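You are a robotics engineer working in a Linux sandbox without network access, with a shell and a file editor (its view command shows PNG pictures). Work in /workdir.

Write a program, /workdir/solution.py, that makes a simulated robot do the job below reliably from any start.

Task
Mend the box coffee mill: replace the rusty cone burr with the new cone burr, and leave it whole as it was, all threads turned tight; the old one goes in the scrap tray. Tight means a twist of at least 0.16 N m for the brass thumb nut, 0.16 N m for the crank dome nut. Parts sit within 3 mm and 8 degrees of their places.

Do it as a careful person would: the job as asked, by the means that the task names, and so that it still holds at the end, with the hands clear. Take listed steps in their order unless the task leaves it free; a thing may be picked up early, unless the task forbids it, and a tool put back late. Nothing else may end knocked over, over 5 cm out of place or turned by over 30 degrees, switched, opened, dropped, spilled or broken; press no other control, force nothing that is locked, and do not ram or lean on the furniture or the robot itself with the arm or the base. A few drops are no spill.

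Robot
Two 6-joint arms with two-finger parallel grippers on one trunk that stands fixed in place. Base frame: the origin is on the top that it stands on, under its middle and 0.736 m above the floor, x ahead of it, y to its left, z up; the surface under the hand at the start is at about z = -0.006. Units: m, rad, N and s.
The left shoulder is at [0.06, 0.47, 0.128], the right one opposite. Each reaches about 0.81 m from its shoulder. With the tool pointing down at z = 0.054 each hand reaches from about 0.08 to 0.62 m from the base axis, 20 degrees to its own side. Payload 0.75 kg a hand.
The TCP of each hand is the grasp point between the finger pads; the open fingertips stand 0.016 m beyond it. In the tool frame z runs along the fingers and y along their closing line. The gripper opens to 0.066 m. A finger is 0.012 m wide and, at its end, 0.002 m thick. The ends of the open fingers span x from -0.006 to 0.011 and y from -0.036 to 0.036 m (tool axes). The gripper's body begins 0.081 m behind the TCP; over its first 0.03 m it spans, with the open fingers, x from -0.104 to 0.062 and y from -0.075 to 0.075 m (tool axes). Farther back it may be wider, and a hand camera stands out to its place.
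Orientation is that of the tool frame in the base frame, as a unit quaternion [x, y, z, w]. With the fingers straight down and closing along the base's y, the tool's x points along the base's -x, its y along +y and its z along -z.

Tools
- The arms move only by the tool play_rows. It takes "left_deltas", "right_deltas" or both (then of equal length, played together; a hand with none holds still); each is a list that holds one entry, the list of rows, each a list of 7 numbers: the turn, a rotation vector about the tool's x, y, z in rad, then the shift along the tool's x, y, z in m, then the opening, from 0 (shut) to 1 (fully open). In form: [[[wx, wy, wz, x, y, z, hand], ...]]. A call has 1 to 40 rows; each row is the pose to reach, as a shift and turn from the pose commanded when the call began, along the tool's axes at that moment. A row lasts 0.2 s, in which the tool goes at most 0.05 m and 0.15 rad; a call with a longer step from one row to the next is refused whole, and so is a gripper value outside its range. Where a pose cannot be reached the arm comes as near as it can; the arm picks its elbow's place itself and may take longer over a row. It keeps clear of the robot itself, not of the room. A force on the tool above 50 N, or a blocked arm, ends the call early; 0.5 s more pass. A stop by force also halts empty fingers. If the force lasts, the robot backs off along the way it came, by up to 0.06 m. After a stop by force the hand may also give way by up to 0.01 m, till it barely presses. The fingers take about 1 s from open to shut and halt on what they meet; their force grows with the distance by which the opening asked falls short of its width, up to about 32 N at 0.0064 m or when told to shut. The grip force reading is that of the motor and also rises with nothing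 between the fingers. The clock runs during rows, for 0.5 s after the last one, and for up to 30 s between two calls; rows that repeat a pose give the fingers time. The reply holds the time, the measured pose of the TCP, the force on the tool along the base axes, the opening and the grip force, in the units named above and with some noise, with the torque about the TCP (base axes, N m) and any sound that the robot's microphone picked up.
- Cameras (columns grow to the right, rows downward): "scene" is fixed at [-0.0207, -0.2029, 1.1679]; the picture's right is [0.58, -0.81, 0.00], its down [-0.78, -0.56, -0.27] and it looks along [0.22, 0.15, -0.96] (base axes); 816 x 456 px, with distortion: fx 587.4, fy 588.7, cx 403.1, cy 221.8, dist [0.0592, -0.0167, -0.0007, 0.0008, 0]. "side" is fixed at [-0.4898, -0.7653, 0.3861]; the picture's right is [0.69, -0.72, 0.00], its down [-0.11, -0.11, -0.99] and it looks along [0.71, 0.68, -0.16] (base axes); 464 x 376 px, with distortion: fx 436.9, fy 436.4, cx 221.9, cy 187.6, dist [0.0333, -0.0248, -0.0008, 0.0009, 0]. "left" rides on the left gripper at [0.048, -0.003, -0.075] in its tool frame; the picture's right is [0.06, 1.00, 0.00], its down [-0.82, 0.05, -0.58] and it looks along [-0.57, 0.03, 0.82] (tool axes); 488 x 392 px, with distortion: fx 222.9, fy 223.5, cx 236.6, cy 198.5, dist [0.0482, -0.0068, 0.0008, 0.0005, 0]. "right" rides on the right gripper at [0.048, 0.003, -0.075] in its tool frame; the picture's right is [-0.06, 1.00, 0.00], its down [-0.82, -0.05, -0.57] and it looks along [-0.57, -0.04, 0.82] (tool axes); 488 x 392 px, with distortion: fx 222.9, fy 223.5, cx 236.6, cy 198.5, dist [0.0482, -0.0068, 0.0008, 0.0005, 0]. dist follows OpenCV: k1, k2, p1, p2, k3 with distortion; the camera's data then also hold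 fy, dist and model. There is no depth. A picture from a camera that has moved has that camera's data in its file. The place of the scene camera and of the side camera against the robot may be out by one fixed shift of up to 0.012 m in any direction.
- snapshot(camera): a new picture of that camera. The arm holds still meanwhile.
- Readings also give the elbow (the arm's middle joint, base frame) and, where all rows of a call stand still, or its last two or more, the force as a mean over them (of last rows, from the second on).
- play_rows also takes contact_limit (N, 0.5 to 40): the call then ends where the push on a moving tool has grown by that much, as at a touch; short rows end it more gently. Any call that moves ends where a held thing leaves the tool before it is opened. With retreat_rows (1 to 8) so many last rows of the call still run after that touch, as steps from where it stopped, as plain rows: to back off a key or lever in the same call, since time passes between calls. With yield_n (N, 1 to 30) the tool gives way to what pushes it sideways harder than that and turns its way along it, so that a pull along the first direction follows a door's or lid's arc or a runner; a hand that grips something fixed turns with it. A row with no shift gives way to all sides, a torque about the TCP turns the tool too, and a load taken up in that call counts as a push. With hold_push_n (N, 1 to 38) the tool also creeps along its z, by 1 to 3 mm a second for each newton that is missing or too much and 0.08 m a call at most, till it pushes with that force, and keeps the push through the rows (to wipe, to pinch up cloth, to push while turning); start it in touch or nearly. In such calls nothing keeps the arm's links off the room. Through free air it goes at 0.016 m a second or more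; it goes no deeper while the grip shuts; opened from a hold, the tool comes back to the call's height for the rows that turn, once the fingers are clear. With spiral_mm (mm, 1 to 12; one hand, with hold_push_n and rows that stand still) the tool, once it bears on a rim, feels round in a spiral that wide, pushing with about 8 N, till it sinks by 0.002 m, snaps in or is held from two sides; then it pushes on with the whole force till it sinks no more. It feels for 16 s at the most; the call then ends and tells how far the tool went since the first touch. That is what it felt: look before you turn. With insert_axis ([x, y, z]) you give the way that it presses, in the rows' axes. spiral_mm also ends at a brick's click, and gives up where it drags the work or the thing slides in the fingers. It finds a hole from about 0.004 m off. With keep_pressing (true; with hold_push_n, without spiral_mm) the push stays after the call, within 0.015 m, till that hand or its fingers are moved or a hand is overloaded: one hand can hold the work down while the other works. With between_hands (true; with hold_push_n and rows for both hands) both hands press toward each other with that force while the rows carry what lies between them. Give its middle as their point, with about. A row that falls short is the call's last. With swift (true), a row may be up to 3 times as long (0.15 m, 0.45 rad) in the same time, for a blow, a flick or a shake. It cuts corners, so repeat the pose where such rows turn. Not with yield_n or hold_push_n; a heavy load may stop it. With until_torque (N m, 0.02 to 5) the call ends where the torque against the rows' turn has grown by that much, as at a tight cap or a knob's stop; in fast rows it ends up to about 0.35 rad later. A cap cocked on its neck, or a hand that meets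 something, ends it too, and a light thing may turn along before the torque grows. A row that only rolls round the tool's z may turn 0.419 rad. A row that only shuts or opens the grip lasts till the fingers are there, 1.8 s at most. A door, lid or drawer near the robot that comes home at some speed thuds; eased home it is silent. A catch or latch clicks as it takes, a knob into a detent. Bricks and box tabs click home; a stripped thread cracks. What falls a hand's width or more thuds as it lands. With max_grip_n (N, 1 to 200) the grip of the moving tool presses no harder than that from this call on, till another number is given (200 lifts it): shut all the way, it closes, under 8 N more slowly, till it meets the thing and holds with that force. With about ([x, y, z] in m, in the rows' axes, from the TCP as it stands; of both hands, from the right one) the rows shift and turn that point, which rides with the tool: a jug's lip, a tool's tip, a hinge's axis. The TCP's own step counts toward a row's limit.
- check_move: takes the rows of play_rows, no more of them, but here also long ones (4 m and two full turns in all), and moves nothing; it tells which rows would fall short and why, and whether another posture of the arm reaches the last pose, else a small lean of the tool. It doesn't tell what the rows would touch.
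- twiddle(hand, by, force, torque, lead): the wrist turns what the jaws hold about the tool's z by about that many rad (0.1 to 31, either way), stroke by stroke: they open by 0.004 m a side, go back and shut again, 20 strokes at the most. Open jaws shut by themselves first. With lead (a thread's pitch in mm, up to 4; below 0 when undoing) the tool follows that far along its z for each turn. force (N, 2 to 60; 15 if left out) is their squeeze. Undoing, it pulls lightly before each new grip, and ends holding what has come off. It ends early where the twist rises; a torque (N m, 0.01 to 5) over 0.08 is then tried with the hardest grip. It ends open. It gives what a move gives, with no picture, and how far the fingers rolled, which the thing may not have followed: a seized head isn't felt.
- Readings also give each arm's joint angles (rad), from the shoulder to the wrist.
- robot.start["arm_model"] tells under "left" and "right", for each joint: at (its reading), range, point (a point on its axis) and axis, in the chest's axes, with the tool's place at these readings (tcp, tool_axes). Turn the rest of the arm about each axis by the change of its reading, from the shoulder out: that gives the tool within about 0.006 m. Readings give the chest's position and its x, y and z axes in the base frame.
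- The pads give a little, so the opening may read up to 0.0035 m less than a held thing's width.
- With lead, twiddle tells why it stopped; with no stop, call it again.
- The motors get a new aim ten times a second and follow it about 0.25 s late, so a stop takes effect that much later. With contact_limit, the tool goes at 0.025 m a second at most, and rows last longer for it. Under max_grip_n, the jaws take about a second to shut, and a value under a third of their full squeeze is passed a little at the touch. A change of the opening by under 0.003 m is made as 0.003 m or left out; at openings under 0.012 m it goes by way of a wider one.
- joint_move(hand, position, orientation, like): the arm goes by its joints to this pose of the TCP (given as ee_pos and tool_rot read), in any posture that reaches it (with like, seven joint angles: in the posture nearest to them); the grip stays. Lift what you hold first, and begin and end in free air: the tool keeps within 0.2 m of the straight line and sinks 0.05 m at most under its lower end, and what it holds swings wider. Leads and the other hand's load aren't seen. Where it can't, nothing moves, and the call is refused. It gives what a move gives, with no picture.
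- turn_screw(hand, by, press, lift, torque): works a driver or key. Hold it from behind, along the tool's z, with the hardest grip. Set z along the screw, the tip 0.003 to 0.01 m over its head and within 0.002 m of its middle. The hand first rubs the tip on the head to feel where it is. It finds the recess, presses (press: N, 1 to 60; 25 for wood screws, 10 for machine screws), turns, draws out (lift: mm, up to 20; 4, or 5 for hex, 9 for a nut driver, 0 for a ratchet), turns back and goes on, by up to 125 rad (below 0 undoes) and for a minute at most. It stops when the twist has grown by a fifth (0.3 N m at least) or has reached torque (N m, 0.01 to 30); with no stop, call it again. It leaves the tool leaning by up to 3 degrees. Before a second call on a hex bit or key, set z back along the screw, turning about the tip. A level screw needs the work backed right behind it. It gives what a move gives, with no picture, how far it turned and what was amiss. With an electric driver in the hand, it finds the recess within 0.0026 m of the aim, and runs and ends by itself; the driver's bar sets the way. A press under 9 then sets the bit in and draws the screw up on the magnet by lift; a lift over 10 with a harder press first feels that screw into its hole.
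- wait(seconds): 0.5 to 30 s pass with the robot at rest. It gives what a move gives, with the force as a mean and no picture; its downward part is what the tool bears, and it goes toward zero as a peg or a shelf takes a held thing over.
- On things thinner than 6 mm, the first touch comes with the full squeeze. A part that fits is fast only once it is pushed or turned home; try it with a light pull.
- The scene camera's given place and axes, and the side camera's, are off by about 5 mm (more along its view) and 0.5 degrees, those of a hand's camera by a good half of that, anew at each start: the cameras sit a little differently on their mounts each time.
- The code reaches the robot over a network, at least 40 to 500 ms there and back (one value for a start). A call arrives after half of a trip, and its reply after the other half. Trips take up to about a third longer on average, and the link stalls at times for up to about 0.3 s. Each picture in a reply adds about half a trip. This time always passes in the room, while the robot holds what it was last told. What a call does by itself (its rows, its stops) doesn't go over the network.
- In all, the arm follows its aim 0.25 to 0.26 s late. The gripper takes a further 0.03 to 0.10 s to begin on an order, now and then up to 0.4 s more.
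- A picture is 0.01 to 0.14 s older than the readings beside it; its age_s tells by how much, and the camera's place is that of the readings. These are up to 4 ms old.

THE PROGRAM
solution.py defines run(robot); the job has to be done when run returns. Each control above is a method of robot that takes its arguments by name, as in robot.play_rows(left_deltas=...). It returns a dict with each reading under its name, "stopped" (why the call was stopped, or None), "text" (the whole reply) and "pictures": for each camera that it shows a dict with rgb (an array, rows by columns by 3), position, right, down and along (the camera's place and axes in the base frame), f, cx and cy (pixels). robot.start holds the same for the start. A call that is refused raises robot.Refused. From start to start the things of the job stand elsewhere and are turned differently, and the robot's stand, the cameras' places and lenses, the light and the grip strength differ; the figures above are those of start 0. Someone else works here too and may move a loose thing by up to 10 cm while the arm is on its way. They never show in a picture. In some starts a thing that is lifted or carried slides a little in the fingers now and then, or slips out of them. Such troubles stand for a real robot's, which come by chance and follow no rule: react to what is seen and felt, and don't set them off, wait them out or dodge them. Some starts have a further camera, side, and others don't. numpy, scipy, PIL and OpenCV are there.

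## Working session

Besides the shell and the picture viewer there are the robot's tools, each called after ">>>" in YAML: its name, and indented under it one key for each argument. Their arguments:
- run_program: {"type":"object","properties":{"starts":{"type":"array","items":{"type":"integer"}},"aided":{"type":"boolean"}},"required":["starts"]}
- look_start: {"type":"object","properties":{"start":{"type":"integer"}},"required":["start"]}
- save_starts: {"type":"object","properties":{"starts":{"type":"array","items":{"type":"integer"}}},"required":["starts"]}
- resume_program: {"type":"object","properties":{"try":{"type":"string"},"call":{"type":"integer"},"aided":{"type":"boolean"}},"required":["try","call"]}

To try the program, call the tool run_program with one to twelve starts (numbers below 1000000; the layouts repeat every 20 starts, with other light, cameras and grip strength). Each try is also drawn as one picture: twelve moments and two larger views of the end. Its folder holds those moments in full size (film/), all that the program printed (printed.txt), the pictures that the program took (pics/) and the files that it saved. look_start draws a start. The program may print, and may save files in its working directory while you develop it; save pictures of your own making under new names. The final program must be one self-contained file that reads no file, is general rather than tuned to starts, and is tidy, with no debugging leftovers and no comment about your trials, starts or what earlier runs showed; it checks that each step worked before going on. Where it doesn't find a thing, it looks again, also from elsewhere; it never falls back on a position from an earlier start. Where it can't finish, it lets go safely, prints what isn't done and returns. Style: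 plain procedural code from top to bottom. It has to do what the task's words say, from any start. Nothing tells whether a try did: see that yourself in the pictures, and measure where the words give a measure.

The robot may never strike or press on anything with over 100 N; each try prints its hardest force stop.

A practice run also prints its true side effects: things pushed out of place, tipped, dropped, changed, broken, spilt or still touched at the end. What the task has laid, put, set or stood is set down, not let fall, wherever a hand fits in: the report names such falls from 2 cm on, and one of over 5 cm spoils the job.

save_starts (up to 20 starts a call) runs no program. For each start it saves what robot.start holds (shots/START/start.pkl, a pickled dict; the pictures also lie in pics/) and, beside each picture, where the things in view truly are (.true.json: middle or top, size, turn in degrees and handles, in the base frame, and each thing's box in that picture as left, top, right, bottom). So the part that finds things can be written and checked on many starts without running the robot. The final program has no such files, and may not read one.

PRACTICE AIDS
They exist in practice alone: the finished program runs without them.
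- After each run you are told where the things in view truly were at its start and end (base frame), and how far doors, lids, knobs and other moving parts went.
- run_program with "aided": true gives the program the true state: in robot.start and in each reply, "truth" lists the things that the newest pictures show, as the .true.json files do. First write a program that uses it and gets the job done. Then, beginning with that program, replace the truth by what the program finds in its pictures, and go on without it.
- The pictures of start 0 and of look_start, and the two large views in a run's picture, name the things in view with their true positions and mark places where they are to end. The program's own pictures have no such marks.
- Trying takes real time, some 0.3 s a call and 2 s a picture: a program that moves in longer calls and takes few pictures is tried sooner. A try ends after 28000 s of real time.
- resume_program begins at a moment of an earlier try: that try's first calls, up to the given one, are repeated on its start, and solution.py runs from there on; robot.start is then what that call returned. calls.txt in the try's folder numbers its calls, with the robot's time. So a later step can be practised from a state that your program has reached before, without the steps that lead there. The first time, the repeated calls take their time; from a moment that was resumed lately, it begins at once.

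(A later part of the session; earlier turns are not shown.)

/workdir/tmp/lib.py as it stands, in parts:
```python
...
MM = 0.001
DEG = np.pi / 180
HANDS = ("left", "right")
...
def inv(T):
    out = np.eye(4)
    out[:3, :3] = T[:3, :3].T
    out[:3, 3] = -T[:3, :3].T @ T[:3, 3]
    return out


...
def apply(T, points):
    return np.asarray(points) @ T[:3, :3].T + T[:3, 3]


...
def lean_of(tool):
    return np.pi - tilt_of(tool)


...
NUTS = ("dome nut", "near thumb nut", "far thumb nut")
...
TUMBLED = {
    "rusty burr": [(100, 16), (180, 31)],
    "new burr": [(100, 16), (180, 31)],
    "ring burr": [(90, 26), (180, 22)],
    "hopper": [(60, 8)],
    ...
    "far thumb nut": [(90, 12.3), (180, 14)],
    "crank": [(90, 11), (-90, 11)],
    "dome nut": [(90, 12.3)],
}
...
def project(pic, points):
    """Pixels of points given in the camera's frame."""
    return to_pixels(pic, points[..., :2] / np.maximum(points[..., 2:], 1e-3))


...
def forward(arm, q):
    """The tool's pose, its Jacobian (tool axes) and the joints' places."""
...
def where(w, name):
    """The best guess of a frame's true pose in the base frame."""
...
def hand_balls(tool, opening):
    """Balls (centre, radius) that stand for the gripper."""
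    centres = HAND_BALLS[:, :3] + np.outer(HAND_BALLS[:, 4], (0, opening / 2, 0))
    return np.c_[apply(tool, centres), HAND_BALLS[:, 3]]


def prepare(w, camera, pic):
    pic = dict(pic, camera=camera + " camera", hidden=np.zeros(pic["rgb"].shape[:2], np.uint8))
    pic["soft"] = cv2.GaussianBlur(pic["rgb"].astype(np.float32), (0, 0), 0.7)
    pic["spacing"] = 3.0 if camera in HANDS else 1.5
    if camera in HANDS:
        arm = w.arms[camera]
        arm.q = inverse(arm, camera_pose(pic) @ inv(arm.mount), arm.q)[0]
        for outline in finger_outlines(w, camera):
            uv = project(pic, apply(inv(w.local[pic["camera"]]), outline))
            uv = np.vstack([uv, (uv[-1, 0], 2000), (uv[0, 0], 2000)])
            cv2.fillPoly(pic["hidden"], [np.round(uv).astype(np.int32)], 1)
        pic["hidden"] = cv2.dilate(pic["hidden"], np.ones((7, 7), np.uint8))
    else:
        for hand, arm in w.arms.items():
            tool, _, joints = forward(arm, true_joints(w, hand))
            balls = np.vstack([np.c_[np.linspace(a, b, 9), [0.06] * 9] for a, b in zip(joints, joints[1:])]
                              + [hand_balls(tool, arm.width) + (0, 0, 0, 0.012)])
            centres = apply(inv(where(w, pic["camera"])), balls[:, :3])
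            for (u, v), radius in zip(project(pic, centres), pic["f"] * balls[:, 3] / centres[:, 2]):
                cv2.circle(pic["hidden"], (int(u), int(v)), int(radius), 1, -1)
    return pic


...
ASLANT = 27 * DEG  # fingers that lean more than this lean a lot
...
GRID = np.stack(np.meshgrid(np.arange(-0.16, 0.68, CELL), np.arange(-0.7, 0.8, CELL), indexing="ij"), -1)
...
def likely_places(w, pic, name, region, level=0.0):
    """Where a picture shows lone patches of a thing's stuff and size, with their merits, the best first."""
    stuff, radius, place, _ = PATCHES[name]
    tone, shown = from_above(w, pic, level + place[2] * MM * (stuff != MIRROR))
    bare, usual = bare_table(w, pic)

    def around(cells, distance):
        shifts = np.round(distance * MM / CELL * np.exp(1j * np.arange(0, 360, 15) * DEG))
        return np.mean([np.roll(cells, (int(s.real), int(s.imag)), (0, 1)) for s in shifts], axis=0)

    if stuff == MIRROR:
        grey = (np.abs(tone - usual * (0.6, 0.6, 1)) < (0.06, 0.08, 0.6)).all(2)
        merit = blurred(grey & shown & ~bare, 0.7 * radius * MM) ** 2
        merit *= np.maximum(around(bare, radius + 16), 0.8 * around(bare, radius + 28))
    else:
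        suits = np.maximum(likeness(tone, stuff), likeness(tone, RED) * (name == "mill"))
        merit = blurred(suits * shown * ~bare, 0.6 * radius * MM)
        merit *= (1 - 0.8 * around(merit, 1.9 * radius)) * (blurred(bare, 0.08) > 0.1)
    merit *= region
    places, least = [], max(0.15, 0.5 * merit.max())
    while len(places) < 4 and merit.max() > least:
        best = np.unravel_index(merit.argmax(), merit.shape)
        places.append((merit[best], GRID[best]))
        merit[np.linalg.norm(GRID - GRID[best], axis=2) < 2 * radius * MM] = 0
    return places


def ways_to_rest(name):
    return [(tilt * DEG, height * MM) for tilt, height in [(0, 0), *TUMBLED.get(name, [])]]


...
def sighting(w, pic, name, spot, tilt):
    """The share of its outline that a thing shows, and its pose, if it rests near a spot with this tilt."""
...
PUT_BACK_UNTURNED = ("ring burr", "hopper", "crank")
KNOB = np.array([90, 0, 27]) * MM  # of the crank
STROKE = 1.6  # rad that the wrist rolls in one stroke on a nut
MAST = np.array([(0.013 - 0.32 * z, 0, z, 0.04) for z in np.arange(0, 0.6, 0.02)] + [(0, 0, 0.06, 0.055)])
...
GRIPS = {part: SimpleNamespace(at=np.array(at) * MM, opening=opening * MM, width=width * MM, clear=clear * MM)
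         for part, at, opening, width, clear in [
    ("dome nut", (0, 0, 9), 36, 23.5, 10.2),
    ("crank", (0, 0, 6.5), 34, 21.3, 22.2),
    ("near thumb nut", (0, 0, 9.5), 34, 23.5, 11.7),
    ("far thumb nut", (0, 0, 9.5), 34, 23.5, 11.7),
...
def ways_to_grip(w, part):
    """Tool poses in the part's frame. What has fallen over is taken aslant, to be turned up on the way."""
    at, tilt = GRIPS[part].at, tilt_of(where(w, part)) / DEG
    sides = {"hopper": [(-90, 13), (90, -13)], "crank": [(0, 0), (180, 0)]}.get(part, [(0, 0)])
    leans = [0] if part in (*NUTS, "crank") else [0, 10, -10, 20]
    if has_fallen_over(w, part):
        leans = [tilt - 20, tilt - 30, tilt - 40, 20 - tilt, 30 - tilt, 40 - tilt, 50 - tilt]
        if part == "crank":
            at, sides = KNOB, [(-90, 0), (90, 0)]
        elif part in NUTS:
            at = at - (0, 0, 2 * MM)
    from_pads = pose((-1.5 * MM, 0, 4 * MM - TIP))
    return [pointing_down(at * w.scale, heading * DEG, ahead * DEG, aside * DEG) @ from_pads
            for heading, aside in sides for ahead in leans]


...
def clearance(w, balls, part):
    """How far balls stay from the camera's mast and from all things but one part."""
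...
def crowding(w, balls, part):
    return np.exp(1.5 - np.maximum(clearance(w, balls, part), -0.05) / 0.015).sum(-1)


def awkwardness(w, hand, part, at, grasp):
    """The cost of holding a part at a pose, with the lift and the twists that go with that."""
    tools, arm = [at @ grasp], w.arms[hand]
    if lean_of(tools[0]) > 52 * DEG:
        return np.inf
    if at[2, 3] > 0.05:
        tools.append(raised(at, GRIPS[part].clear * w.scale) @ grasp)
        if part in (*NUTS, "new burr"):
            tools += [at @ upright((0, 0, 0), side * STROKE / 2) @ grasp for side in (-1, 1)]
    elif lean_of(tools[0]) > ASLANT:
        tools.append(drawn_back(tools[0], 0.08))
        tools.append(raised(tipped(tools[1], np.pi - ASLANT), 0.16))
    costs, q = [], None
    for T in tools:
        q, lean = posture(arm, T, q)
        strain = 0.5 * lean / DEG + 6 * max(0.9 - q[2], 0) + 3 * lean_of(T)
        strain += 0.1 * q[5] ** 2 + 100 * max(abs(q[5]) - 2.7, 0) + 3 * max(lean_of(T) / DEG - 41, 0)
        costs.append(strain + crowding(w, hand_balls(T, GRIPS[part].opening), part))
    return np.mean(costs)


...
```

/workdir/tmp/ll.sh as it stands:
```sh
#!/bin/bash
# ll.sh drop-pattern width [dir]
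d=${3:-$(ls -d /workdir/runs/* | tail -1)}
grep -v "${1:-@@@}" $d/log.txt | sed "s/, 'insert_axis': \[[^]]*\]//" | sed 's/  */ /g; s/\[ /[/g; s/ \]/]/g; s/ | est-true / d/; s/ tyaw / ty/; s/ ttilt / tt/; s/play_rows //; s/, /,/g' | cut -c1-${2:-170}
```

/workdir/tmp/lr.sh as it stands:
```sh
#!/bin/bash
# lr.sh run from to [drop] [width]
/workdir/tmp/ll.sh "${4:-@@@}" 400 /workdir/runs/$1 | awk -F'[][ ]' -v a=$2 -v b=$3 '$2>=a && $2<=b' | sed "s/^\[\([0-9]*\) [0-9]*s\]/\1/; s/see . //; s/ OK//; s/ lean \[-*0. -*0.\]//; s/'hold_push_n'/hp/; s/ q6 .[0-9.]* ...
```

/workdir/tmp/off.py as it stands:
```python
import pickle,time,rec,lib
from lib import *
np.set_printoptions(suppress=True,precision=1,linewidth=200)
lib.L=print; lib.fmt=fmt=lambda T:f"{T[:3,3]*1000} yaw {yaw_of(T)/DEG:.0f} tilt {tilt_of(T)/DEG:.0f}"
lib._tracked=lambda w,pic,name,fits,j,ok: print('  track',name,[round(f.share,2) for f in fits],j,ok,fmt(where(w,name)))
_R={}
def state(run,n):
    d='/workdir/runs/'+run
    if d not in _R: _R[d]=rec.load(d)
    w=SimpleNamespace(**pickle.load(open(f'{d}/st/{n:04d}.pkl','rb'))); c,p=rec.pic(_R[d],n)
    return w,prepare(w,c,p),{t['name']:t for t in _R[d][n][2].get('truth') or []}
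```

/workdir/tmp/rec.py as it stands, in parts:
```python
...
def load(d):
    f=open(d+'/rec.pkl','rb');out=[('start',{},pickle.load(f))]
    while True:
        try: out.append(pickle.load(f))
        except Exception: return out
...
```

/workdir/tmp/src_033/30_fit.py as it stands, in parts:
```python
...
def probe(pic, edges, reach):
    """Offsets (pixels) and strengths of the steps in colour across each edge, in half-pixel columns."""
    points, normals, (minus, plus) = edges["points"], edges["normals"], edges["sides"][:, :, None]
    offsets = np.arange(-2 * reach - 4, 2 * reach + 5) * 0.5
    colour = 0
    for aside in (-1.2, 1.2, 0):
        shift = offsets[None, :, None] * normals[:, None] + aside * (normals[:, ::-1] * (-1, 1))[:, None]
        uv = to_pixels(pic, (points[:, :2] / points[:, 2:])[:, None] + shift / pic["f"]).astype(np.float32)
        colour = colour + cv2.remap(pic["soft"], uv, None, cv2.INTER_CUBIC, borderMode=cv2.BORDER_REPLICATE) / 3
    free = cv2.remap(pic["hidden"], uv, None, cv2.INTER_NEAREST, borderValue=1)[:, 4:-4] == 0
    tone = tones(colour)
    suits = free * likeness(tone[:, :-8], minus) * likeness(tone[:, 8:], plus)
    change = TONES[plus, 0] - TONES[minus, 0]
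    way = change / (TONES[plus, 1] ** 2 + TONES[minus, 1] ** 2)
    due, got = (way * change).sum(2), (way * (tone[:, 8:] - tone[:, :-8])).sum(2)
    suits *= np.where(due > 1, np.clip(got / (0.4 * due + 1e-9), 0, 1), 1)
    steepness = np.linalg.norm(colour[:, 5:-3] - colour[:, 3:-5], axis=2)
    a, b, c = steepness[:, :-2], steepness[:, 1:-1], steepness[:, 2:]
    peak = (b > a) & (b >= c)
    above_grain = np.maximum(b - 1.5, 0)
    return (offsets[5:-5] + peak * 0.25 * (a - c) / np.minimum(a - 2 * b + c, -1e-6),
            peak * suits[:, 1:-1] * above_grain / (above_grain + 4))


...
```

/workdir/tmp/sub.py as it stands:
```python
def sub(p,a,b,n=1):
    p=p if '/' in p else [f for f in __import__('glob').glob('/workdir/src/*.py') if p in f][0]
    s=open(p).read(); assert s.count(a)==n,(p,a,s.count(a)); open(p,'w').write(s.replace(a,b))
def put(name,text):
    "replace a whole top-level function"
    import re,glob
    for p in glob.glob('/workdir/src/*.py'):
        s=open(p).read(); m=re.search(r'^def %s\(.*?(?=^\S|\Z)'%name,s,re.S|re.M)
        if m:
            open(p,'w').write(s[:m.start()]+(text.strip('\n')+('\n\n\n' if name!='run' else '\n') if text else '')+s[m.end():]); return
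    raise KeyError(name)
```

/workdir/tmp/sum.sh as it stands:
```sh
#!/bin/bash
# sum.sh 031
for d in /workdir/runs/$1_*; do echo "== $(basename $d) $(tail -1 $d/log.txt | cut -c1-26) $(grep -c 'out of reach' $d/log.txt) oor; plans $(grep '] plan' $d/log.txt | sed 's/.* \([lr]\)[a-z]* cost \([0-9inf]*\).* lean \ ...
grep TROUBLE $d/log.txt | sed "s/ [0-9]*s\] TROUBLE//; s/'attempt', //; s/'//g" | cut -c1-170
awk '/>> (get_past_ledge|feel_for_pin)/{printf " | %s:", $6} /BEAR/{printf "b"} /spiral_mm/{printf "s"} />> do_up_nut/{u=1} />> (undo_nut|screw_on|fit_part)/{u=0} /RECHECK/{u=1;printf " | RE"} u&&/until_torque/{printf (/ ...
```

```bash
cd /workdir && for r in 028 031 033; do tmp/sum.sh $r | grep -E '^==|slipped' | cut -c1-140; done
```

```text
== 028_start0 [615 1490s] real 1740.9271 0 oor; plans l9 l11 l12 r11 l12/16 l13/20 l15 l16/10 r20/20 l9/10 l8/16 
[478 the hopper has slipped out of the fingers [fit_part, slide_on, travel, play, send]
== 028_start1 [1102 2533s] real 3202.760 0 oor; plans r8 l12 l11 r15 l10/13 l14/10 l18/10 r17/10 r17 r21 l23/20 l17/20 l12/10 l16/13 l9 r10 
== 028_start2 [657 1512s] real 1762.7210 0 oor; plans r8 l11 l12 r17 l10/16 l13 l19 r22/10 r29/10 l16/20 l17/24 
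[390 the new burr has slipped out of the fingers [fit_part, slide_on, travel, play, send]
== 028_start3 [583 1298s] real 1650.9170 0 oor; plans l9 l10 l11 l12 l12/13 l12 l14 r36/20 l15 l10/16 l11/13 l22/24 
[507 the hopper has slipped out of the fingers [fit_part, slide_on, travel, play, send]
== 028_start5 [842 1481s] real 2117.7471 1 oor; plans l8 l10 l12 r12 l11/24 r11 l13 r15/20 r8 l8/24 l10/13 l10 r10 l7 l7 
== 028_start7 [875 2032s] real 2759.7544 1 oor; plans r9 l10 l11 r16 l9/13 l14 l15/10 r17/20 r17/20 l11 l18/16 l22 r12 l28 r7 l13 
== 031_start10 [860 1960s] real 2704.7833 0 oor; plans l7 l11 l12 l15 l27/24 r13/10 l14 r28/10 r9/10 l29/13 l9 l12 l9 l6 l11 l20 l15 
[128 the crank has slipped out of the fingers [put_aside, set_down, move, play, send]
== 031_start16 [1081 2238s] real 3113.050 0 oor; plans l9 l11 r14 r12 r14/24 l13/10 l17 l17/20 r23/20 l13 r10/16 r10 r10 l9 l7 r10 l15 r16 
== 031_start19 [1039 2145s] real 2876.655 1 oor; plans l14 r14 l15 r13 r12/24 r15/10 l18/10 r21/10 l16/20 r10/20 r12/24 l10 r23 r11 r10 l13 
== 031_start4 [890 1950s] real 2634.0784 0 oor; plans l8 l10 l12 r10 l14/13 r14/10 l17 l14/20 r9/10 l14/24 l10 r9 l9 l7 r9 r17 r16 
== 031_start8 [947 1859s] real 2626.6842 0 oor; plans r9 r11 l11 l18 l17/16 r18/10 l14/10 r13 r8 l9/16 l9/24 l11 l15 r10 r7 l12 r18 r15 
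== 031_start9 [847 1625s] real 2320.9591 0 oor; plans r11 r13 l12 r17 l23/16 l15/20 l18/10 r15 l12/20 l8/24 l11 r11 r8 r7 l12 r19 l13 
== 033_start40 [749 1643s] real 2276.3044 0 oor; plans l8 l12 l14 r12 l18/13 l15 l15 l17/10 l10 l8/16 l10 r10 l9 l6 
== 033_start41 [828 2073s] real 2692.9011 0 oor; plans r9 l11 l12 r16 l11/13 l14/20 l16/20 r17/10 r18 l17/10 l10/16 l87 r10 l13 r7 
[228 the near thumb nut has slipped out of the fingers [put_aside, set_down, travel, play, send]
== 033_start42 [822 1828s] real 2574.9791 0 oor; plans l10 l11 l16 r18 l23/16 l17/10 l19/20 l16 r17/10 l13/20 l12/16 l43/24 l20/13 l12 r12 l
[340 the ring burr has slipped out of the fingers [put_aside, pick_up, lift_off, move, play, send]
== 033_start43 [707 1758s] real 2404.6993 0 oor; plans l8 l9 l12 r14 l18/24 l15/20 l13 r31/20 l12 l9/24 l10 r10 l8 l7 
== 033_start45 [746 1426s] real 2035.7788 0 oor; plans l7 l10 l13 r12 l20/24 r13/10 l14 r36/10 r9/10 l8/24 l12 r10 l9 l6 
== 033_start46 [824 1777s] real 2123.2243 0 oor; plans l9 r10 l17 l15 l17/16 l14 l15 l13 l13/10 l11/13 l14/16 l13 r83 
== 033_start47 [824 1735s] real 2465.7131 0 oor; plans r11 l19 r20 r27 l39/13 l25 l15 r17/20 l13 l9/13 r15 r14 l10 r9 
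== 033_start51 [833 1660s] real 2324.3252 0 oor; plans l8 l9 r12 r15 l17/16 r14 l16 r18/10 r8 l6/16 r10 r11 l8 l7 
```

```bash
cd /workdir && ls runs/028_start0; for r in 028_start0:478 028_start2:390 028_start3:507 033_start41:228 031_start10:128 033_start42:340; do n=${r#*:}; echo "== $r"; tmp/lr.sh ${r%:*} $((n-1)) $((n+0)) "" 330 | grep -v File | tail -4; done; cat runs/028_start0/calls.txt | tail -3 | cut -c1-300
```

```text
calls.txt
film
film.png
log.txt
ov
pics
printed.txt
rec.pkl
solution.py
st
== 028_start0:478
478 . l 24 [5.9 -6.7 38.1 -186.7 152.4 -154.8] p [48.8 231.8 184.4] F [-0.4,-1.0,0.4] Tz 0.0 w 0.0 !{ row 5: the held thing left the tool; the commanded pose is now the measured one','stopped in row 5 (left hand)': 
478 TROUBLE the hopper has slipped out of the fingers ['attempt','fit_part','slide_on','travel','play','send']
478 >> recover hopper
478 >> clear_hands
== 028_start2:390
390 . r 32 [-15.5 -1.7 85.4 -56.6 -155.4 -225.8] p [295.2 -187.6 153.5] F [1.4,-0.2,0.2] Tz -0.01 w 0.0 !{ row 5: the held thing left the tool; the commanded pose is now the measured one','stopped in row 5 (right hand)'
390 TROUBLE the new burr has slipped out of the fingers ['attempt','fit_part','slide_on','travel','play','send']
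390 >> recover new burr
390 >> clear_hands
== 028_start3:507
507 . l 35 [18.1 -17.9 58. -512.1 -203.7 -124.] p [415.1 538.3 188.4] F [2.3,1.6,0.3] Tz -0.05 w 0.0 !{ row 6: the held thing left the tool; the commanded pose is now the measured one','stopped in row 6 (left hand)': 
507 TROUBLE the hopper has slipped out of the fingers ['attempt','fit_part','slide_on','travel','play','send']
507 >> recover hopper
507 >> clear_hands
== 033_start41:228
228 . l 28 [0.3 1.2 85.9 111.2 88.4 67.] p [176.2 44.5 253.7] F [-2.6,7.7,-4.9] Tz 0.03 w 0.0 !{ row 6: the held thing left the tool; the commanded pose is now the measured one','stopped in row 6 (left hand)': 
228 TROUBLE the near thumb nut has slipped out of the fingers ['attempt','put_aside','set_down','travel','play','send']
228 >> recover near thumb nut
228 >> clear_hands
== 031_start10:128
128 . l 3 [0.1 0.2 1.3 -0.9 -8.8 64.5] p [324.2 313.2 94.7] F [4.3,-1.7,0.6] Tz -0.01 w 0.0 !{ row 1: the held thing left the tool; the commanded pose is now the measured one','stopped in row 1 (left hand)': 
128 TROUBLE the crank has slipped out of the fingers ['attempt','put_aside','set_down','move','play','send']
128 >> recover crank
128 >> clear_hands
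== 033_start42:340
340 . l 7 [0.4 1.8 -0.7 -5.6 -3. -21.] p [214.7 -33.2 213.4] F [1.4,-3.9,2.2] Tz 0.01 w 0.0 !{ row 7: the held thing left the tool; the commanded pose is now the measured one','stopped in row 7 (left hand)': 
340 TROUBLE the ring burr has slipped out of the fingers ['attempt','put_aside','pick_up','lift_off','move','play','send']
340 >> recover ring burr
340 >> clear_hands
613 1487.8 s play_rows
614 1489.2 s play_rows
615 1490.5 s play_rows
```

```bash
cd /workdir/tmp && cat rec.py; export OMP_NUM_THREADS=1; python3 - <<'E'
import rec
for run,n,nm in [('028_start0',478,'bean hopper'),('028_start2',390,'new cone burr'),('028_start3',507,'bean hopper'),('031_start10',128,'mill crank'),('033_start41',228,'brass thumb nut'),('033_start42',340,'ring burr')]:
    R=rec.load('/workdir/runs/'+run); out=[]
    for rng in (range(n,0,-1),range(n+1,len(R))):
        for i in rng:
            t=[t for t in R[i][2].get('truth') or [] if t['name']==nm]
            if t: out.append((i,[(x['centre'],x['tilt']) for x in t])); break
    print(run,nm,out)
E
```

```text
import pickle,cv2
def load(d):
    f=open(d+'/rec.pkl','rb');out=[('start',{},pickle.load(f))]
    while True:
        try: out.append(pickle.load(f))
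        except Exception: return out
def pic(rec,n):
    (c,p),=rec[n][2]['pictures'].items(); return c,dict(p,rgb=cv2.imdecode(p['rgb'],1))
028_start0 bean hopper [(478, [([0.078, 0.28, 0.02], 60)]), (479, [([0.078, 0.28, 0.02], 60)])]
028_start2 new cone burr [(390, [([0.308, -0.151, 0.006], 0)]), (391, [([0.308, -0.151, 0.006], 0)])]
028_start3 bean hopper [(507, [([0.442, 0.526, 0.019], 60)]), (508, [([0.442, 0.526, 0.019], 60)])]
031_start10 mill crank [(128, [([0.315, 0.334, 0.015], 0)]), (129, [([0.315, 0.334, 0.015], 0)])]
033_start41 brass thumb nut [(227, [([0.185, 0.023, 0.156], 1), ([0.286, -0.097, 0.134], 0)]), (565, [([-0.06, 0.282, 0.005], 180), ([0.013, -0.232, 0.005], 0)])]
033_start42 ring burr [(340, [([0.221, -0.032, 0.094], 0)]), (341, [([0.221, -0.032, 0.094], 0)])]
```

```bash
cd /workdir/tmp && export OMP_NUM_THREADS=1; cat ../src/*.py > lib.py; grep -n "TROUBLE\|TUMBLED" ../runs/037_start40/log.txt | cut -c1-260; python3 - <<'E'
from off import *
w,pic,t=state('033_start40',387)
arm=w.arms['left']; print(forward(arm,arm.q)[2]*1000, forward(arm,arm.q)[0][:3,3]*1000, arm.wrist*1000)
for k,v in t.items(): print(k,v['centre'],v.get('size'))
R=rec.load('/workdir/runs/037_start40')
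for i,(k,a,r) in enumerate(R):
    if k=='play_rows' and r['stopped']:
        h='left' if 'left_deltas' in a else 'right'; arm=w.arms[h]; q=np.array(r[h+'_joint angles'])[arm.used]; T,_,J=forward(arm,q)
        print(i,h,r['stopped'][:70],T[:3,3]*1000,round(lean_of(T)/DEG),J[2]*1000,J[4]*1000,q)
E
```

```text
45:[44 956s] TUMBLED far thumb nut {'name': 'brass thumb nut', 'centre': [0.015, -0.166, 0.005], 'size': [0.026, 0.025, 0.015], 'yaw': 42.0, 'tilt': 173, 'foot_top_z': [-0.004, 0.014]}
78:[76 1049s] TUMBLED near thumb nut {'name': 'brass thumb nut', 'centre': [0.372, 0.131, 0.002], 'size': [0.026, 0.025, 0.015], 'yaw': -27.0, 'tilt': 0, 'foot_top_z': [-0.006, 0.009]}
129:[126 1182s] TUMBLED dome nut {'name': 'crank dome nut', 'centre': [0.373, 0.23, 0.004], 'size': [0.026, 0.025, 0.02], 'yaw': -174.0, 'tilt': 0, 'foot_top_z': [-0.006, 0.014]}
172:[167 1322s] TROUBLE the ring burr has slipped out of the fingers
176:[171 1330s] TUMBLED ring burr {'name': 'ring burr', 'centre': [0.403, 0.341, 0.006], 'size': [0.055, 0.055, 0.023], 'yaw': -150.0, 'tilt': 0, 'foot_top_z': [-0.006, 0.017]}
234:[228 1502s] TUMBLED new burr {'name': 'new cone burr', 'centre': [0.144, -0.113, 0.011], 'size': [0.033, 0.033, 0.033], 'yaw': 177.0, 'tilt': 0, 'foot_top_z': [-0.006, 0.027]}
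245:[238 1547s] TROUBLE stopped in row 37 (left hand): the force on the tool passed its limit at 50 N (the readings are from after the stop); the commanded pose is now the measured one
266:[257 1581s] TROUBLE stopped in row 3 (left hand): the arm was blocked (forearm on something outside); the commanded pose is now the measured one
270:[261 1591s] TUMBLED crank {'name': 'mill crank', 'centre': [0.382, 0.493, 0.015], 'size': [0.119, 0.025, 0.041], 'yaw': -60.0, 'tilt': 0, 'foot_top_z': [-0.006, 0.035]}
[[ 60.  470.   80. ]
 [ 60.  470.  128. ]
 [  0.6 507.3 425.7]
 [147.9 414.7 327.2]
 [221.6 368.4 277.9]
 [227.3 372.  173.4]] [232.5 375.2  78.6] [  -0.    -0.  -199.7]
new cone burr [0.144, -0.113, 0.011] [0.033, 0.033, 0.033]
ring burr [0.403, 0.341, 0.006] [0.055, 0.055, 0.023]
bean hopper [0.068, 0.245, 0.029] [0.179, 0.082, 0.069]
mill crank [0.382, 0.493, 0.015] [0.119, 0.025, 0.041]
brass thumb nut [0.017, -0.168, 0.002] [0.026, 0.025, 0.015]
crank dome nut [0.373, 0.23, 0.004] [0.026, 0.025, 0.02]
rusty cone burr [0.227, 0.371, 0.015] [0.033, 0.033, 0.033]Traceback (most recent call last):
  File "<stdin>", line 4, in <module>
KeyError: 'centre'
```

```bash
cd /workdir/tmp && export OMP_NUM_THREADS=1; grep -n "TUMBLED" ../runs/036_start40/log.txt | cut -c1-200; python3 - <<'E'
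from off import *
w,pic,t=state('033_start40',387)
print([(k,v.get('centre',v.get('top')),v.get('size')) for k,v in t.items()][7:])
R=rec.load('/workdir/runs/037_start40')
for i,(k,a,r) in enumerate(R):
    if k=='play_rows' and r['stopped']:
        h='left' if 'left_deltas' in a else 'right'; arm=w.arms[h]; q=np.array(r[h+'_joint angles'])[arm.used]; T,_,J=forward(arm,q)
        print(i,h,r['stopped'][:70],T[:3,3]*1000,round(lean_of(T)/DEG),J[2]*1000,J[4]*1000,q)
E
```

```text
30:[29 894s] TUMBLED near thumb nut {'name': 'brass thumb nut', 'centre': [0.372, 0.129, 0.002], 'size': [0.026, 0.025, 0.015], 'yaw': -32.0, 'tilt': 180, 'foot_top_z': [-0.006, 0.009]}
64:[62 986s] TUMBLED far thumb nut {'name': 'brass thumb nut', 'centre': [0.019, -0.168, 0.007], 'size': [0.026, 0.025, 0.015], 'yaw': 119.0, 'tilt': 90, 'foot_top_z': [-0.01, 0.023]}
84:[81 1051s] TUMBLED dome nut {'name': 'crank dome nut', 'centre': [0.373, 0.23, 0.004], 'size': [0.026, 0.025, 0.02], 'yaw': -174.0, 'tilt': 0, 'foot_top_z': [-0.006, 0.014]}
125:[121 1149s] TUMBLED ring burr {'name': 'ring burr', 'centre': [0.404, 0.338, 0.006], 'size': [0.055, 0.055, 0.023], 'yaw': 140.0, 'tilt': 180, 'foot_top_z': [-0.006, 0.017]}
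156:[151 1219s] TUMBLED new burr {'name': 'new cone burr', 'centre': [0.141, -0.115, 0.009], 'size': [0.033, 0.033, 0.033], 'yaw': -42.0, 'tilt': 102, 'foot_top_z': [-0.014, 0.031]}
177:[171 1294s] TUMBLED crank {'name': 'mill crank', 'centre': [0.383, 0.491, 0.015], 'size': [0.119, 0.025, 0.041], 'yaw': -59.0, 'tilt': 0, 'foot_top_z': [-0.006, 0.035]}
[('scrap', [0.229, 0.372, -0.002], [0.112, 0.089]), ('scrap tray', [0.229, 0.372, 0.008], [0.119, 0.095, 0.029]), ('box coffee mill', [0.168, 0.061, 0.094], [0.159, 0.159, 0.199]), ('box mill drawer', [0.153, 0.06, 0.025], None), ('water flask', [-0.084, 0.189, 0.033], [0.076, 0.076, 0.079]), ('coffee mill leaflet', [0.426, -0.227, 0.127], [0.421, 0.193, 0.266]), ('burr card', [0.174, -0.214, -0.004], [0.08, 0.1, 0.004])]
167 left stopped in row 1 (left hand): the held thing left the tool; the comman [391.2 347.6  45.8] 33 [153.5 465.6 419.2] [370.8 455.4 212.7] [0.  0.1 2.2 0.8 0.8 1.3]
238 left stopped in row 37 (left hand): the force on the tool passed its limit  [167.  -91.8  60.6] 30 [142.7 243.9 316.7] [241.8 -26.9 234.1] [ 1.2  0.7  1.1  0.5  1.1 -1.4]
257 left stopped in row 3 (left hand): the arm was blocked (forearm on somethin [415.1 463.9  41.3] 52 [300.3 497.8 315.3] [558.3 527.5 165.1] [-0.1  0.7  1.4  0.3  1.9 -2.7]
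```

```bash
cd /workdir/tmp && cat > ed.py <<'E'
from sub import *
sub('20_','''    "rusty burr": [(100, 16), (180, 31)],
    "new burr": [(100, 16), (180, 31)],
''','''    "rusty burr": [(102, 16)],
    "new burr": [(102, 16)],
''')
sub('20_','''    "crank": [(90, 11), (-90, 11)],
    "dome nut": [(90, 12.3)],''','''    "dome nut": [(90, 12.3), (150, 17)],''')
sub('30_','above_grain / (above_grain + 4))','above_grain / (above_grain + pic["faint"]))')
sub('40_','''    pic["spacing"] = 3.0 if camera in HANDS else 1.5
''','''    pic["spacing"] = 3.0 if camera in HANDS else 1.5  # pixels between the points of an outline
    pic["faint"] = 4  # the step in colour that counts as half an edge
''')
sub('60_','''        grey = (np.abs(tone - usual * (0.6, 0.6, 1)) < (0.06, 0.08, 0.6)).all(2)''',
'''        grey = (np.abs(tone - usual * (0.6, 0.6, 1)) < (0.06, 0.08, 1.1 if name == "ring burr" else 0.6)).all(2)''')
sub('70_','''KNOB = np.array([90, 0, 27]) * MM  # of the crank
''','')
sub('70_','''        if part == "crank":
            at, sides = KNOB, [(-90, 0), (90, 0)]
        elif part in NUTS:
            at = at - (0, 0, 2 * MM)
''','''        at = at - (0, 0, 2 * MM * (part in NUTS))
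''')
sub('70_','''        costs.append(strain + crowding(w, hand_balls(T, GRIPS[part].opening), part))
''','''        balls = hand_balls(T, GRIPS[part].opening)
        if lean_of(T) > ASLANT:
            balls = np.vstack([balls, np.c_[forward(arm, q)[2][3:5], [0.045] * 2]])
            strain += 100 * (clearance(w, balls[4:], part).min() < 0)
        costs.append(strain + crowding(w, balls, part))
''')
E
python3 ed.py; cat ../src/*.py > lib.py; cat > disc.py <<'E'
from off import *
for run,n,part,d,lab,w,pic,p in pickle.load(open('tumbled.pkl','rb')):
    if part=='crank': continue
    pic['faint']=4
    places=likely_places(w,pic,part,np.linalg.norm(GRID-p,axis=2)<0.05)
    spot=places[0][1] if places and d>0.1 else p+(0.002,-0.001)
    A=[sighting(w,pic,part,spot,tilt)[0] for tilt,_ in ways_to_rest(part)]
    B=[sighting(w,dict(pic,faint=60),part,spot,tilt)[0] for tilt,_ in ways_to_rest(part)]
    print(run[:3],n,part[:9],d,lab,f"{places[0][0]:.2f}" if places else None,np.round((spot-p)*1000),*[f"{s:.2f}" for s in A],'|',*[f"{s/max(B):.2f}" for s in B])
E
export OMP_NUM_THREADS=1; time python3 disc.py
```

```text
Traceback (most recent call last):
  File "/workdir/tmp/disc.py", line 6, in <module>
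    spot=places[0][1] if places and d>0.1 else p+(0.002,-0.001)
                                    ^^^^^
TypeError: '>' not supported between instances of 'str' and 'float'

real	0m0.819s
user	0m0.464s
sys	0m0.337s
```

```bash
cd /workdir/tmp && export OMP_NUM_THREADS=1; sed -i 's/and d>0.1/and float(d)>0.1/' disc.py; time python3 disc.py
```

```text
036 31 near thum 0.14 180 0.69 [-2. -1.] 0.71 0.61 0.69 | 1.00 0.72 0.99
036 33 near thum 0.14 180 0.63 [ 2. -1.] 0.47 0.61 0.64 | 0.84 0.90 1.00
036 36 near thum 0.14 180 0.68 [-2. -3.] 0.77 0.58 0.74 | 1.00 0.66 0.93
036 39 near thum 0.08 180 0.64 [ 2. -1.] 0.51 0.58 0.63 | 0.70 0.85 1.00
036 41 near thum 0.08 180 0.71 [ 2. -1.] 0.79 0.55 0.70 | 1.00 0.65 0.90
036 64 far thumb 0.14 90 0.61 [3. 0.] 0.31 0.66 0.47 | 0.52 1.00 0.66
036 66 far thumb 0.14 90 0.54 [ 3. -2.] 0.37 0.66 0.58 | 0.66 1.00 0.84
036 69 far thumb 0.14 90 0.57 [3. 0.] 0.29 0.61 0.42 | 0.57 1.00 0.63
036 72 far thumb 0.08 90 0.56 [ 2. -1.] 0.34 0.59 0.43 | 0.64 1.00 0.70
036 75 far thumb 0.08 90 0.72 [ 2. -1.] 0.47 0.67 0.43 | 0.64 1.00 0.51
036 83 dome nut 0.14 0 0.96 [ 2. -1.] 0.65 0.49 0.58 | 0.88 0.82 1.00
036 85 dome nut 0.14 0 0.96 [2. 1.] 0.53 0.50 0.50 | 1.00 0.86 0.83
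036 88 dome nut 0.14 0 0.87 [-2. -1.] 0.64 0.53 0.56 | 0.97 0.98 1.00
036 91 dome nut 0.08 0 0.97 [ 2. -1.] 0.48 0.46 0.44 | 0.81 1.00 1.00
036 93 dome nut 0.08 0 0.83 [ 2. -1.] 0.66 0.48 0.51 | 1.00 0.95 0.82
036 123 ring burr 0.14 180 0.51 [14.  1.] 0.32 0.35 0.28 | 0.84 1.00 0.80
036 125 ring burr 0.14 180 0.43 [8. 1.] 0.56 0.42 0.61 | 0.89 0.56 1.00
036 127 ring burr 0.14 180 0.49 [12.  1.] 0.42 0.41 0.35 | 0.91 1.00 0.83
036 129 ring burr 0.08 180 0.33 [ 2. -1.] 0.56 0.34 0.52 | 1.00 0.49 0.99
036 131 ring burr 0.08 180 0.36 [ 2. -1.] 0.30 0.40 0.52 | 1.00 0.58 0.97
036 153 new burr 0.14 100 0.74 [-1. -1.] 0.31 0.49 | 0.85 1.00
036 155 new burr 0.14 100 0.63 [ -3. -11.] 0.35 0.40 | 0.93 1.00
036 158 new burr 0.14 100 0.67 [ -9. -11.] 0.44 0.46 | 0.75 1.00
036 162 new burr 0.08 100 0.50 [ 2. -1.] 0.35 0.45 | 0.72 1.00
036 165 new burr 0.08 100 0.73 [ 2. -1.] 0.26 0.60 | 0.32 1.00
037 2 far thumb 0.06 0 0.76 [ 2. -1.] 0.64 0.48 0.63 | 1.00 0.72 0.75
037 4 far thumb 0.06 0 0.76 [ 2. -1.] 0.65 0.47 0.64 | 1.00 0.72 0.78
037 7 far thumb 0.06 0 0.76 [ 2. -1.] 0.66 0.55 0.69 | 1.00 0.77 0.91
037 10 far thumb 0.04 0 0.76 [ 2. -1.] 0.57 0.35 0.48 | 1.00 0.53 0.61
037 12 far thumb 0.04 0 0.76 [ 2. -1.] 0.53 0.39 0.51 | 1.00 0.55 0.70
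037 46 far thumb 0.06 180 0.68 [ 2. -1.] 0.37 0.49 0.67 | 0.54 0.66 1.00
037 48 far thumb 0.06 180 0.76 [ 2. -1.] 0.62 0.49 0.71 | 0.89 0.69 1.00
037 51 far thumb 0.06 180 0.76 [ 2. -1.] 0.62 0.39 0.70 | 0.97 0.53 1.00
037 53 far thumb 0.04 180 0.75 [ 2. -1.] 0.54 0.42 0.64 | 0.85 0.42 1.00
037 56 far thumb 0.04 180 0.76 [ 2. -1.] 0.54 0.45 0.67 | 0.75 0.55 1.00
037 78 near thum 0.06 90 0.76 [ 2. -1.] 0.34 0.74 0.43 | 0.46 1.00 0.38
037 80 near thum 0.06 90 0.76 [ 2. -1.] 0.33 0.74 0.38 | 0.41 1.00 0.32
037 82 near thum 0.06 90 0.72 [ 2. -1.] 0.29 0.72 0.43 | 0.41 1.00 0.52
037 84 near thum 0.04 90 0.72 [ 2. -1.] 0.30 0.72 0.33 | 0.35 1.00 0.27
037 86 near thum 0.04 90 None [ 2. -1.] 0.27 0.71 0.31 | 0.40 1.00 0.36
037 88 dome nut 0.06 0 0.74 [ 2. -1.] 0.65 0.62 0.59 | 1.00 0.82 0.78
037 90 dome nut 0.06 0 0.75 [ 2. -1.] 0.62 0.51 0.48 | 1.00 0.63 0.69
037 92 dome nut 0.06 0 0.71 [ 2. -1.] 0.57 0.44 0.44 | 1.00 0.66 0.56
037 95 dome nut 0.04 0 0.68 [ 2. -1.] 0.63 0.53 0.57 | 1.00 0.69 0.81
037 98 dome nut 0.04 0 0.62 [ 2. -1.] 0.54 0.50 0.48 | 1.00 0.73 0.68
037 128 dome nut 0.06 180 0.67 [ 2. -1.] 0.40 0.47 0.47 | 0.54 0.70 1.00
037 130 dome nut 0.06 180 0.64 [ 2. -1.] 0.44 0.52 0.56 | 0.82 0.95 1.00
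037 133 dome nut 0.06 180 0.47 [ 2. -1.] 0.51 0.60 0.60 | 0.93 1.00 0.89
037 135 dome nut 0.04 180 None [ 2. -1.] 0.34 0.65 0.65 | 0.62 1.00 0.78
037 138 dome nut 0.04 180 0.61 [ 2. -1.] 0.44 0.44 0.53 | 0.86 0.80 1.00
037 141 ring burr 0.06 0 0.40 [ 2. -1.] 0.69 0.31 0.60 | 1.00 0.25 0.86
037 144 ring burr 0.06 0 0.42 [ 2. -1.] 0.69 0.25 0.59 | 1.00 0.23 0.84
037 147 ring burr 0.06 0 0.38 [ 2. -1.] 0.72 0.23 0.61 | 1.00 0.21 0.83
037 150 ring burr 0.04 0 0.32 [ 2. -1.] 0.69 0.36 0.56 | 1.00 0.44 0.80
037 153 ring burr 0.04 0 0.31 [ 2. -1.] 0.69 0.29 0.58 | 1.00 0.30 0.83
037 173 ring burr 0.06 0 0.43 [ 2. -1.] 0.69 0.37 0.59 | 1.00 0.38 0.84
037 175 ring burr 0.06 0 0.46 [ 2. -1.] 0.67 0.27 0.58 | 1.00 0.21 0.84
037 178 ring burr 0.06 0 0.42 [ 2. -1.] 0.72 0.27 0.30 | 1.00 0.24 0.85
037 180 ring burr 0.04 0 None [ 2. -1.] 0.66 0.39 0.55 | 1.00 0.42 0.81
037 183 ring burr 0.04 0 0.44 [ 2. -1.] 0.67 0.26 0.51 | 1.00 0.40 0.22
037 186 new burr 0.06 0 0.68 [ 2. -1.] 0.52 0.32 | 1.00 0.55
037 188 new burr 0.06 0 0.71 [ 2. -1.] 0.49 0.29 | 1.00 0.55
037 191 new burr 0.06 0 0.64 [ 2. -1.] 0.63 0.40 | 1.00 0.57
037 194 new burr 0.04 0 0.57 [ 2. -1.] 0.50 0.40 | 1.00 0.66
037 197 new burr 0.04 0 0.46 [ 2. -1.] 0.66 0.40 | 1.00 0.55
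037 230 new burr 0.06 180 0.49 [ 2. -1.] 0.30 0.37 | 0.84 1.00
037 232 new burr 0.06 180 0.59 [ 2. -1.] 0.22 0.40 | 0.63 1.00
037 234 new burr 0.06 180 0.61 [ 2. -1.] 0.29 0.30 | 0.64 1.00
037 236 new burr 0.04 180 0.57 [ 2. -1.] 0.27 0.30 | 0.67 1.00
037 239 new burr 0.04 180 0.45 [ 2. -1.] 0.40 0.39 | 0.70 1.00
real	2m3.599s
user	2m2.568s
sys	0m0.640s
```

```bash
cd /workdir/tmp && export OMP_NUM_THREADS=1; python3 - <<'E'
from off import *
ims=[]
for run,n,part,d,lab,w,pic,p in pickle.load(open('tumbled.pkl','rb')):
    if part=='crank' or (run[:3],n) in (('037',130),('037',138),('037',232),('036',93),('037',80),('036',131)):
        print(run,n,part,lab,d)
        if part=='crank': im=cv2.resize(pic['rgb'],(300,240))
        else:
            u,v=project(pic,apply(inv(where(w,pic['camera'])),np.r_[p,0.005])).astype(int); u=np.clip(u,75,413);v=np.clip(v,60,332); im=cv2.resize(pic['rgb'][v-60:v+60,u-75:u+75],(300,240))
        ims.append(im)
while len(ims)%4: ims.append(ims[0]*0)
cv2.imwrite('a.png',np.vstack([np.hstack(ims[i:i+4]) for i in range(0,len(ims),4)])[...,::-1])
E
```

```text
036 93 dome nut 0 0.08
036 131 ring burr 180 0.08
036 173 crank 0 0.14
036 175 crank 0 0.14
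036 178 crank 0 0.14
036 180 crank 0 0.08
036 182 crank 0 0.08
037 80 near thumb nut 90 0.06
037 130 dome nut 180 0.06
037 138 dome nut 180 0.04
037 232 new burr 180 0.06
037 263 crank 90 0.06
037 266 crank 90 0.06
037 268 crank 90 0.06
037 270 crank 90 0.04
037 273 crank 90 0.04
```

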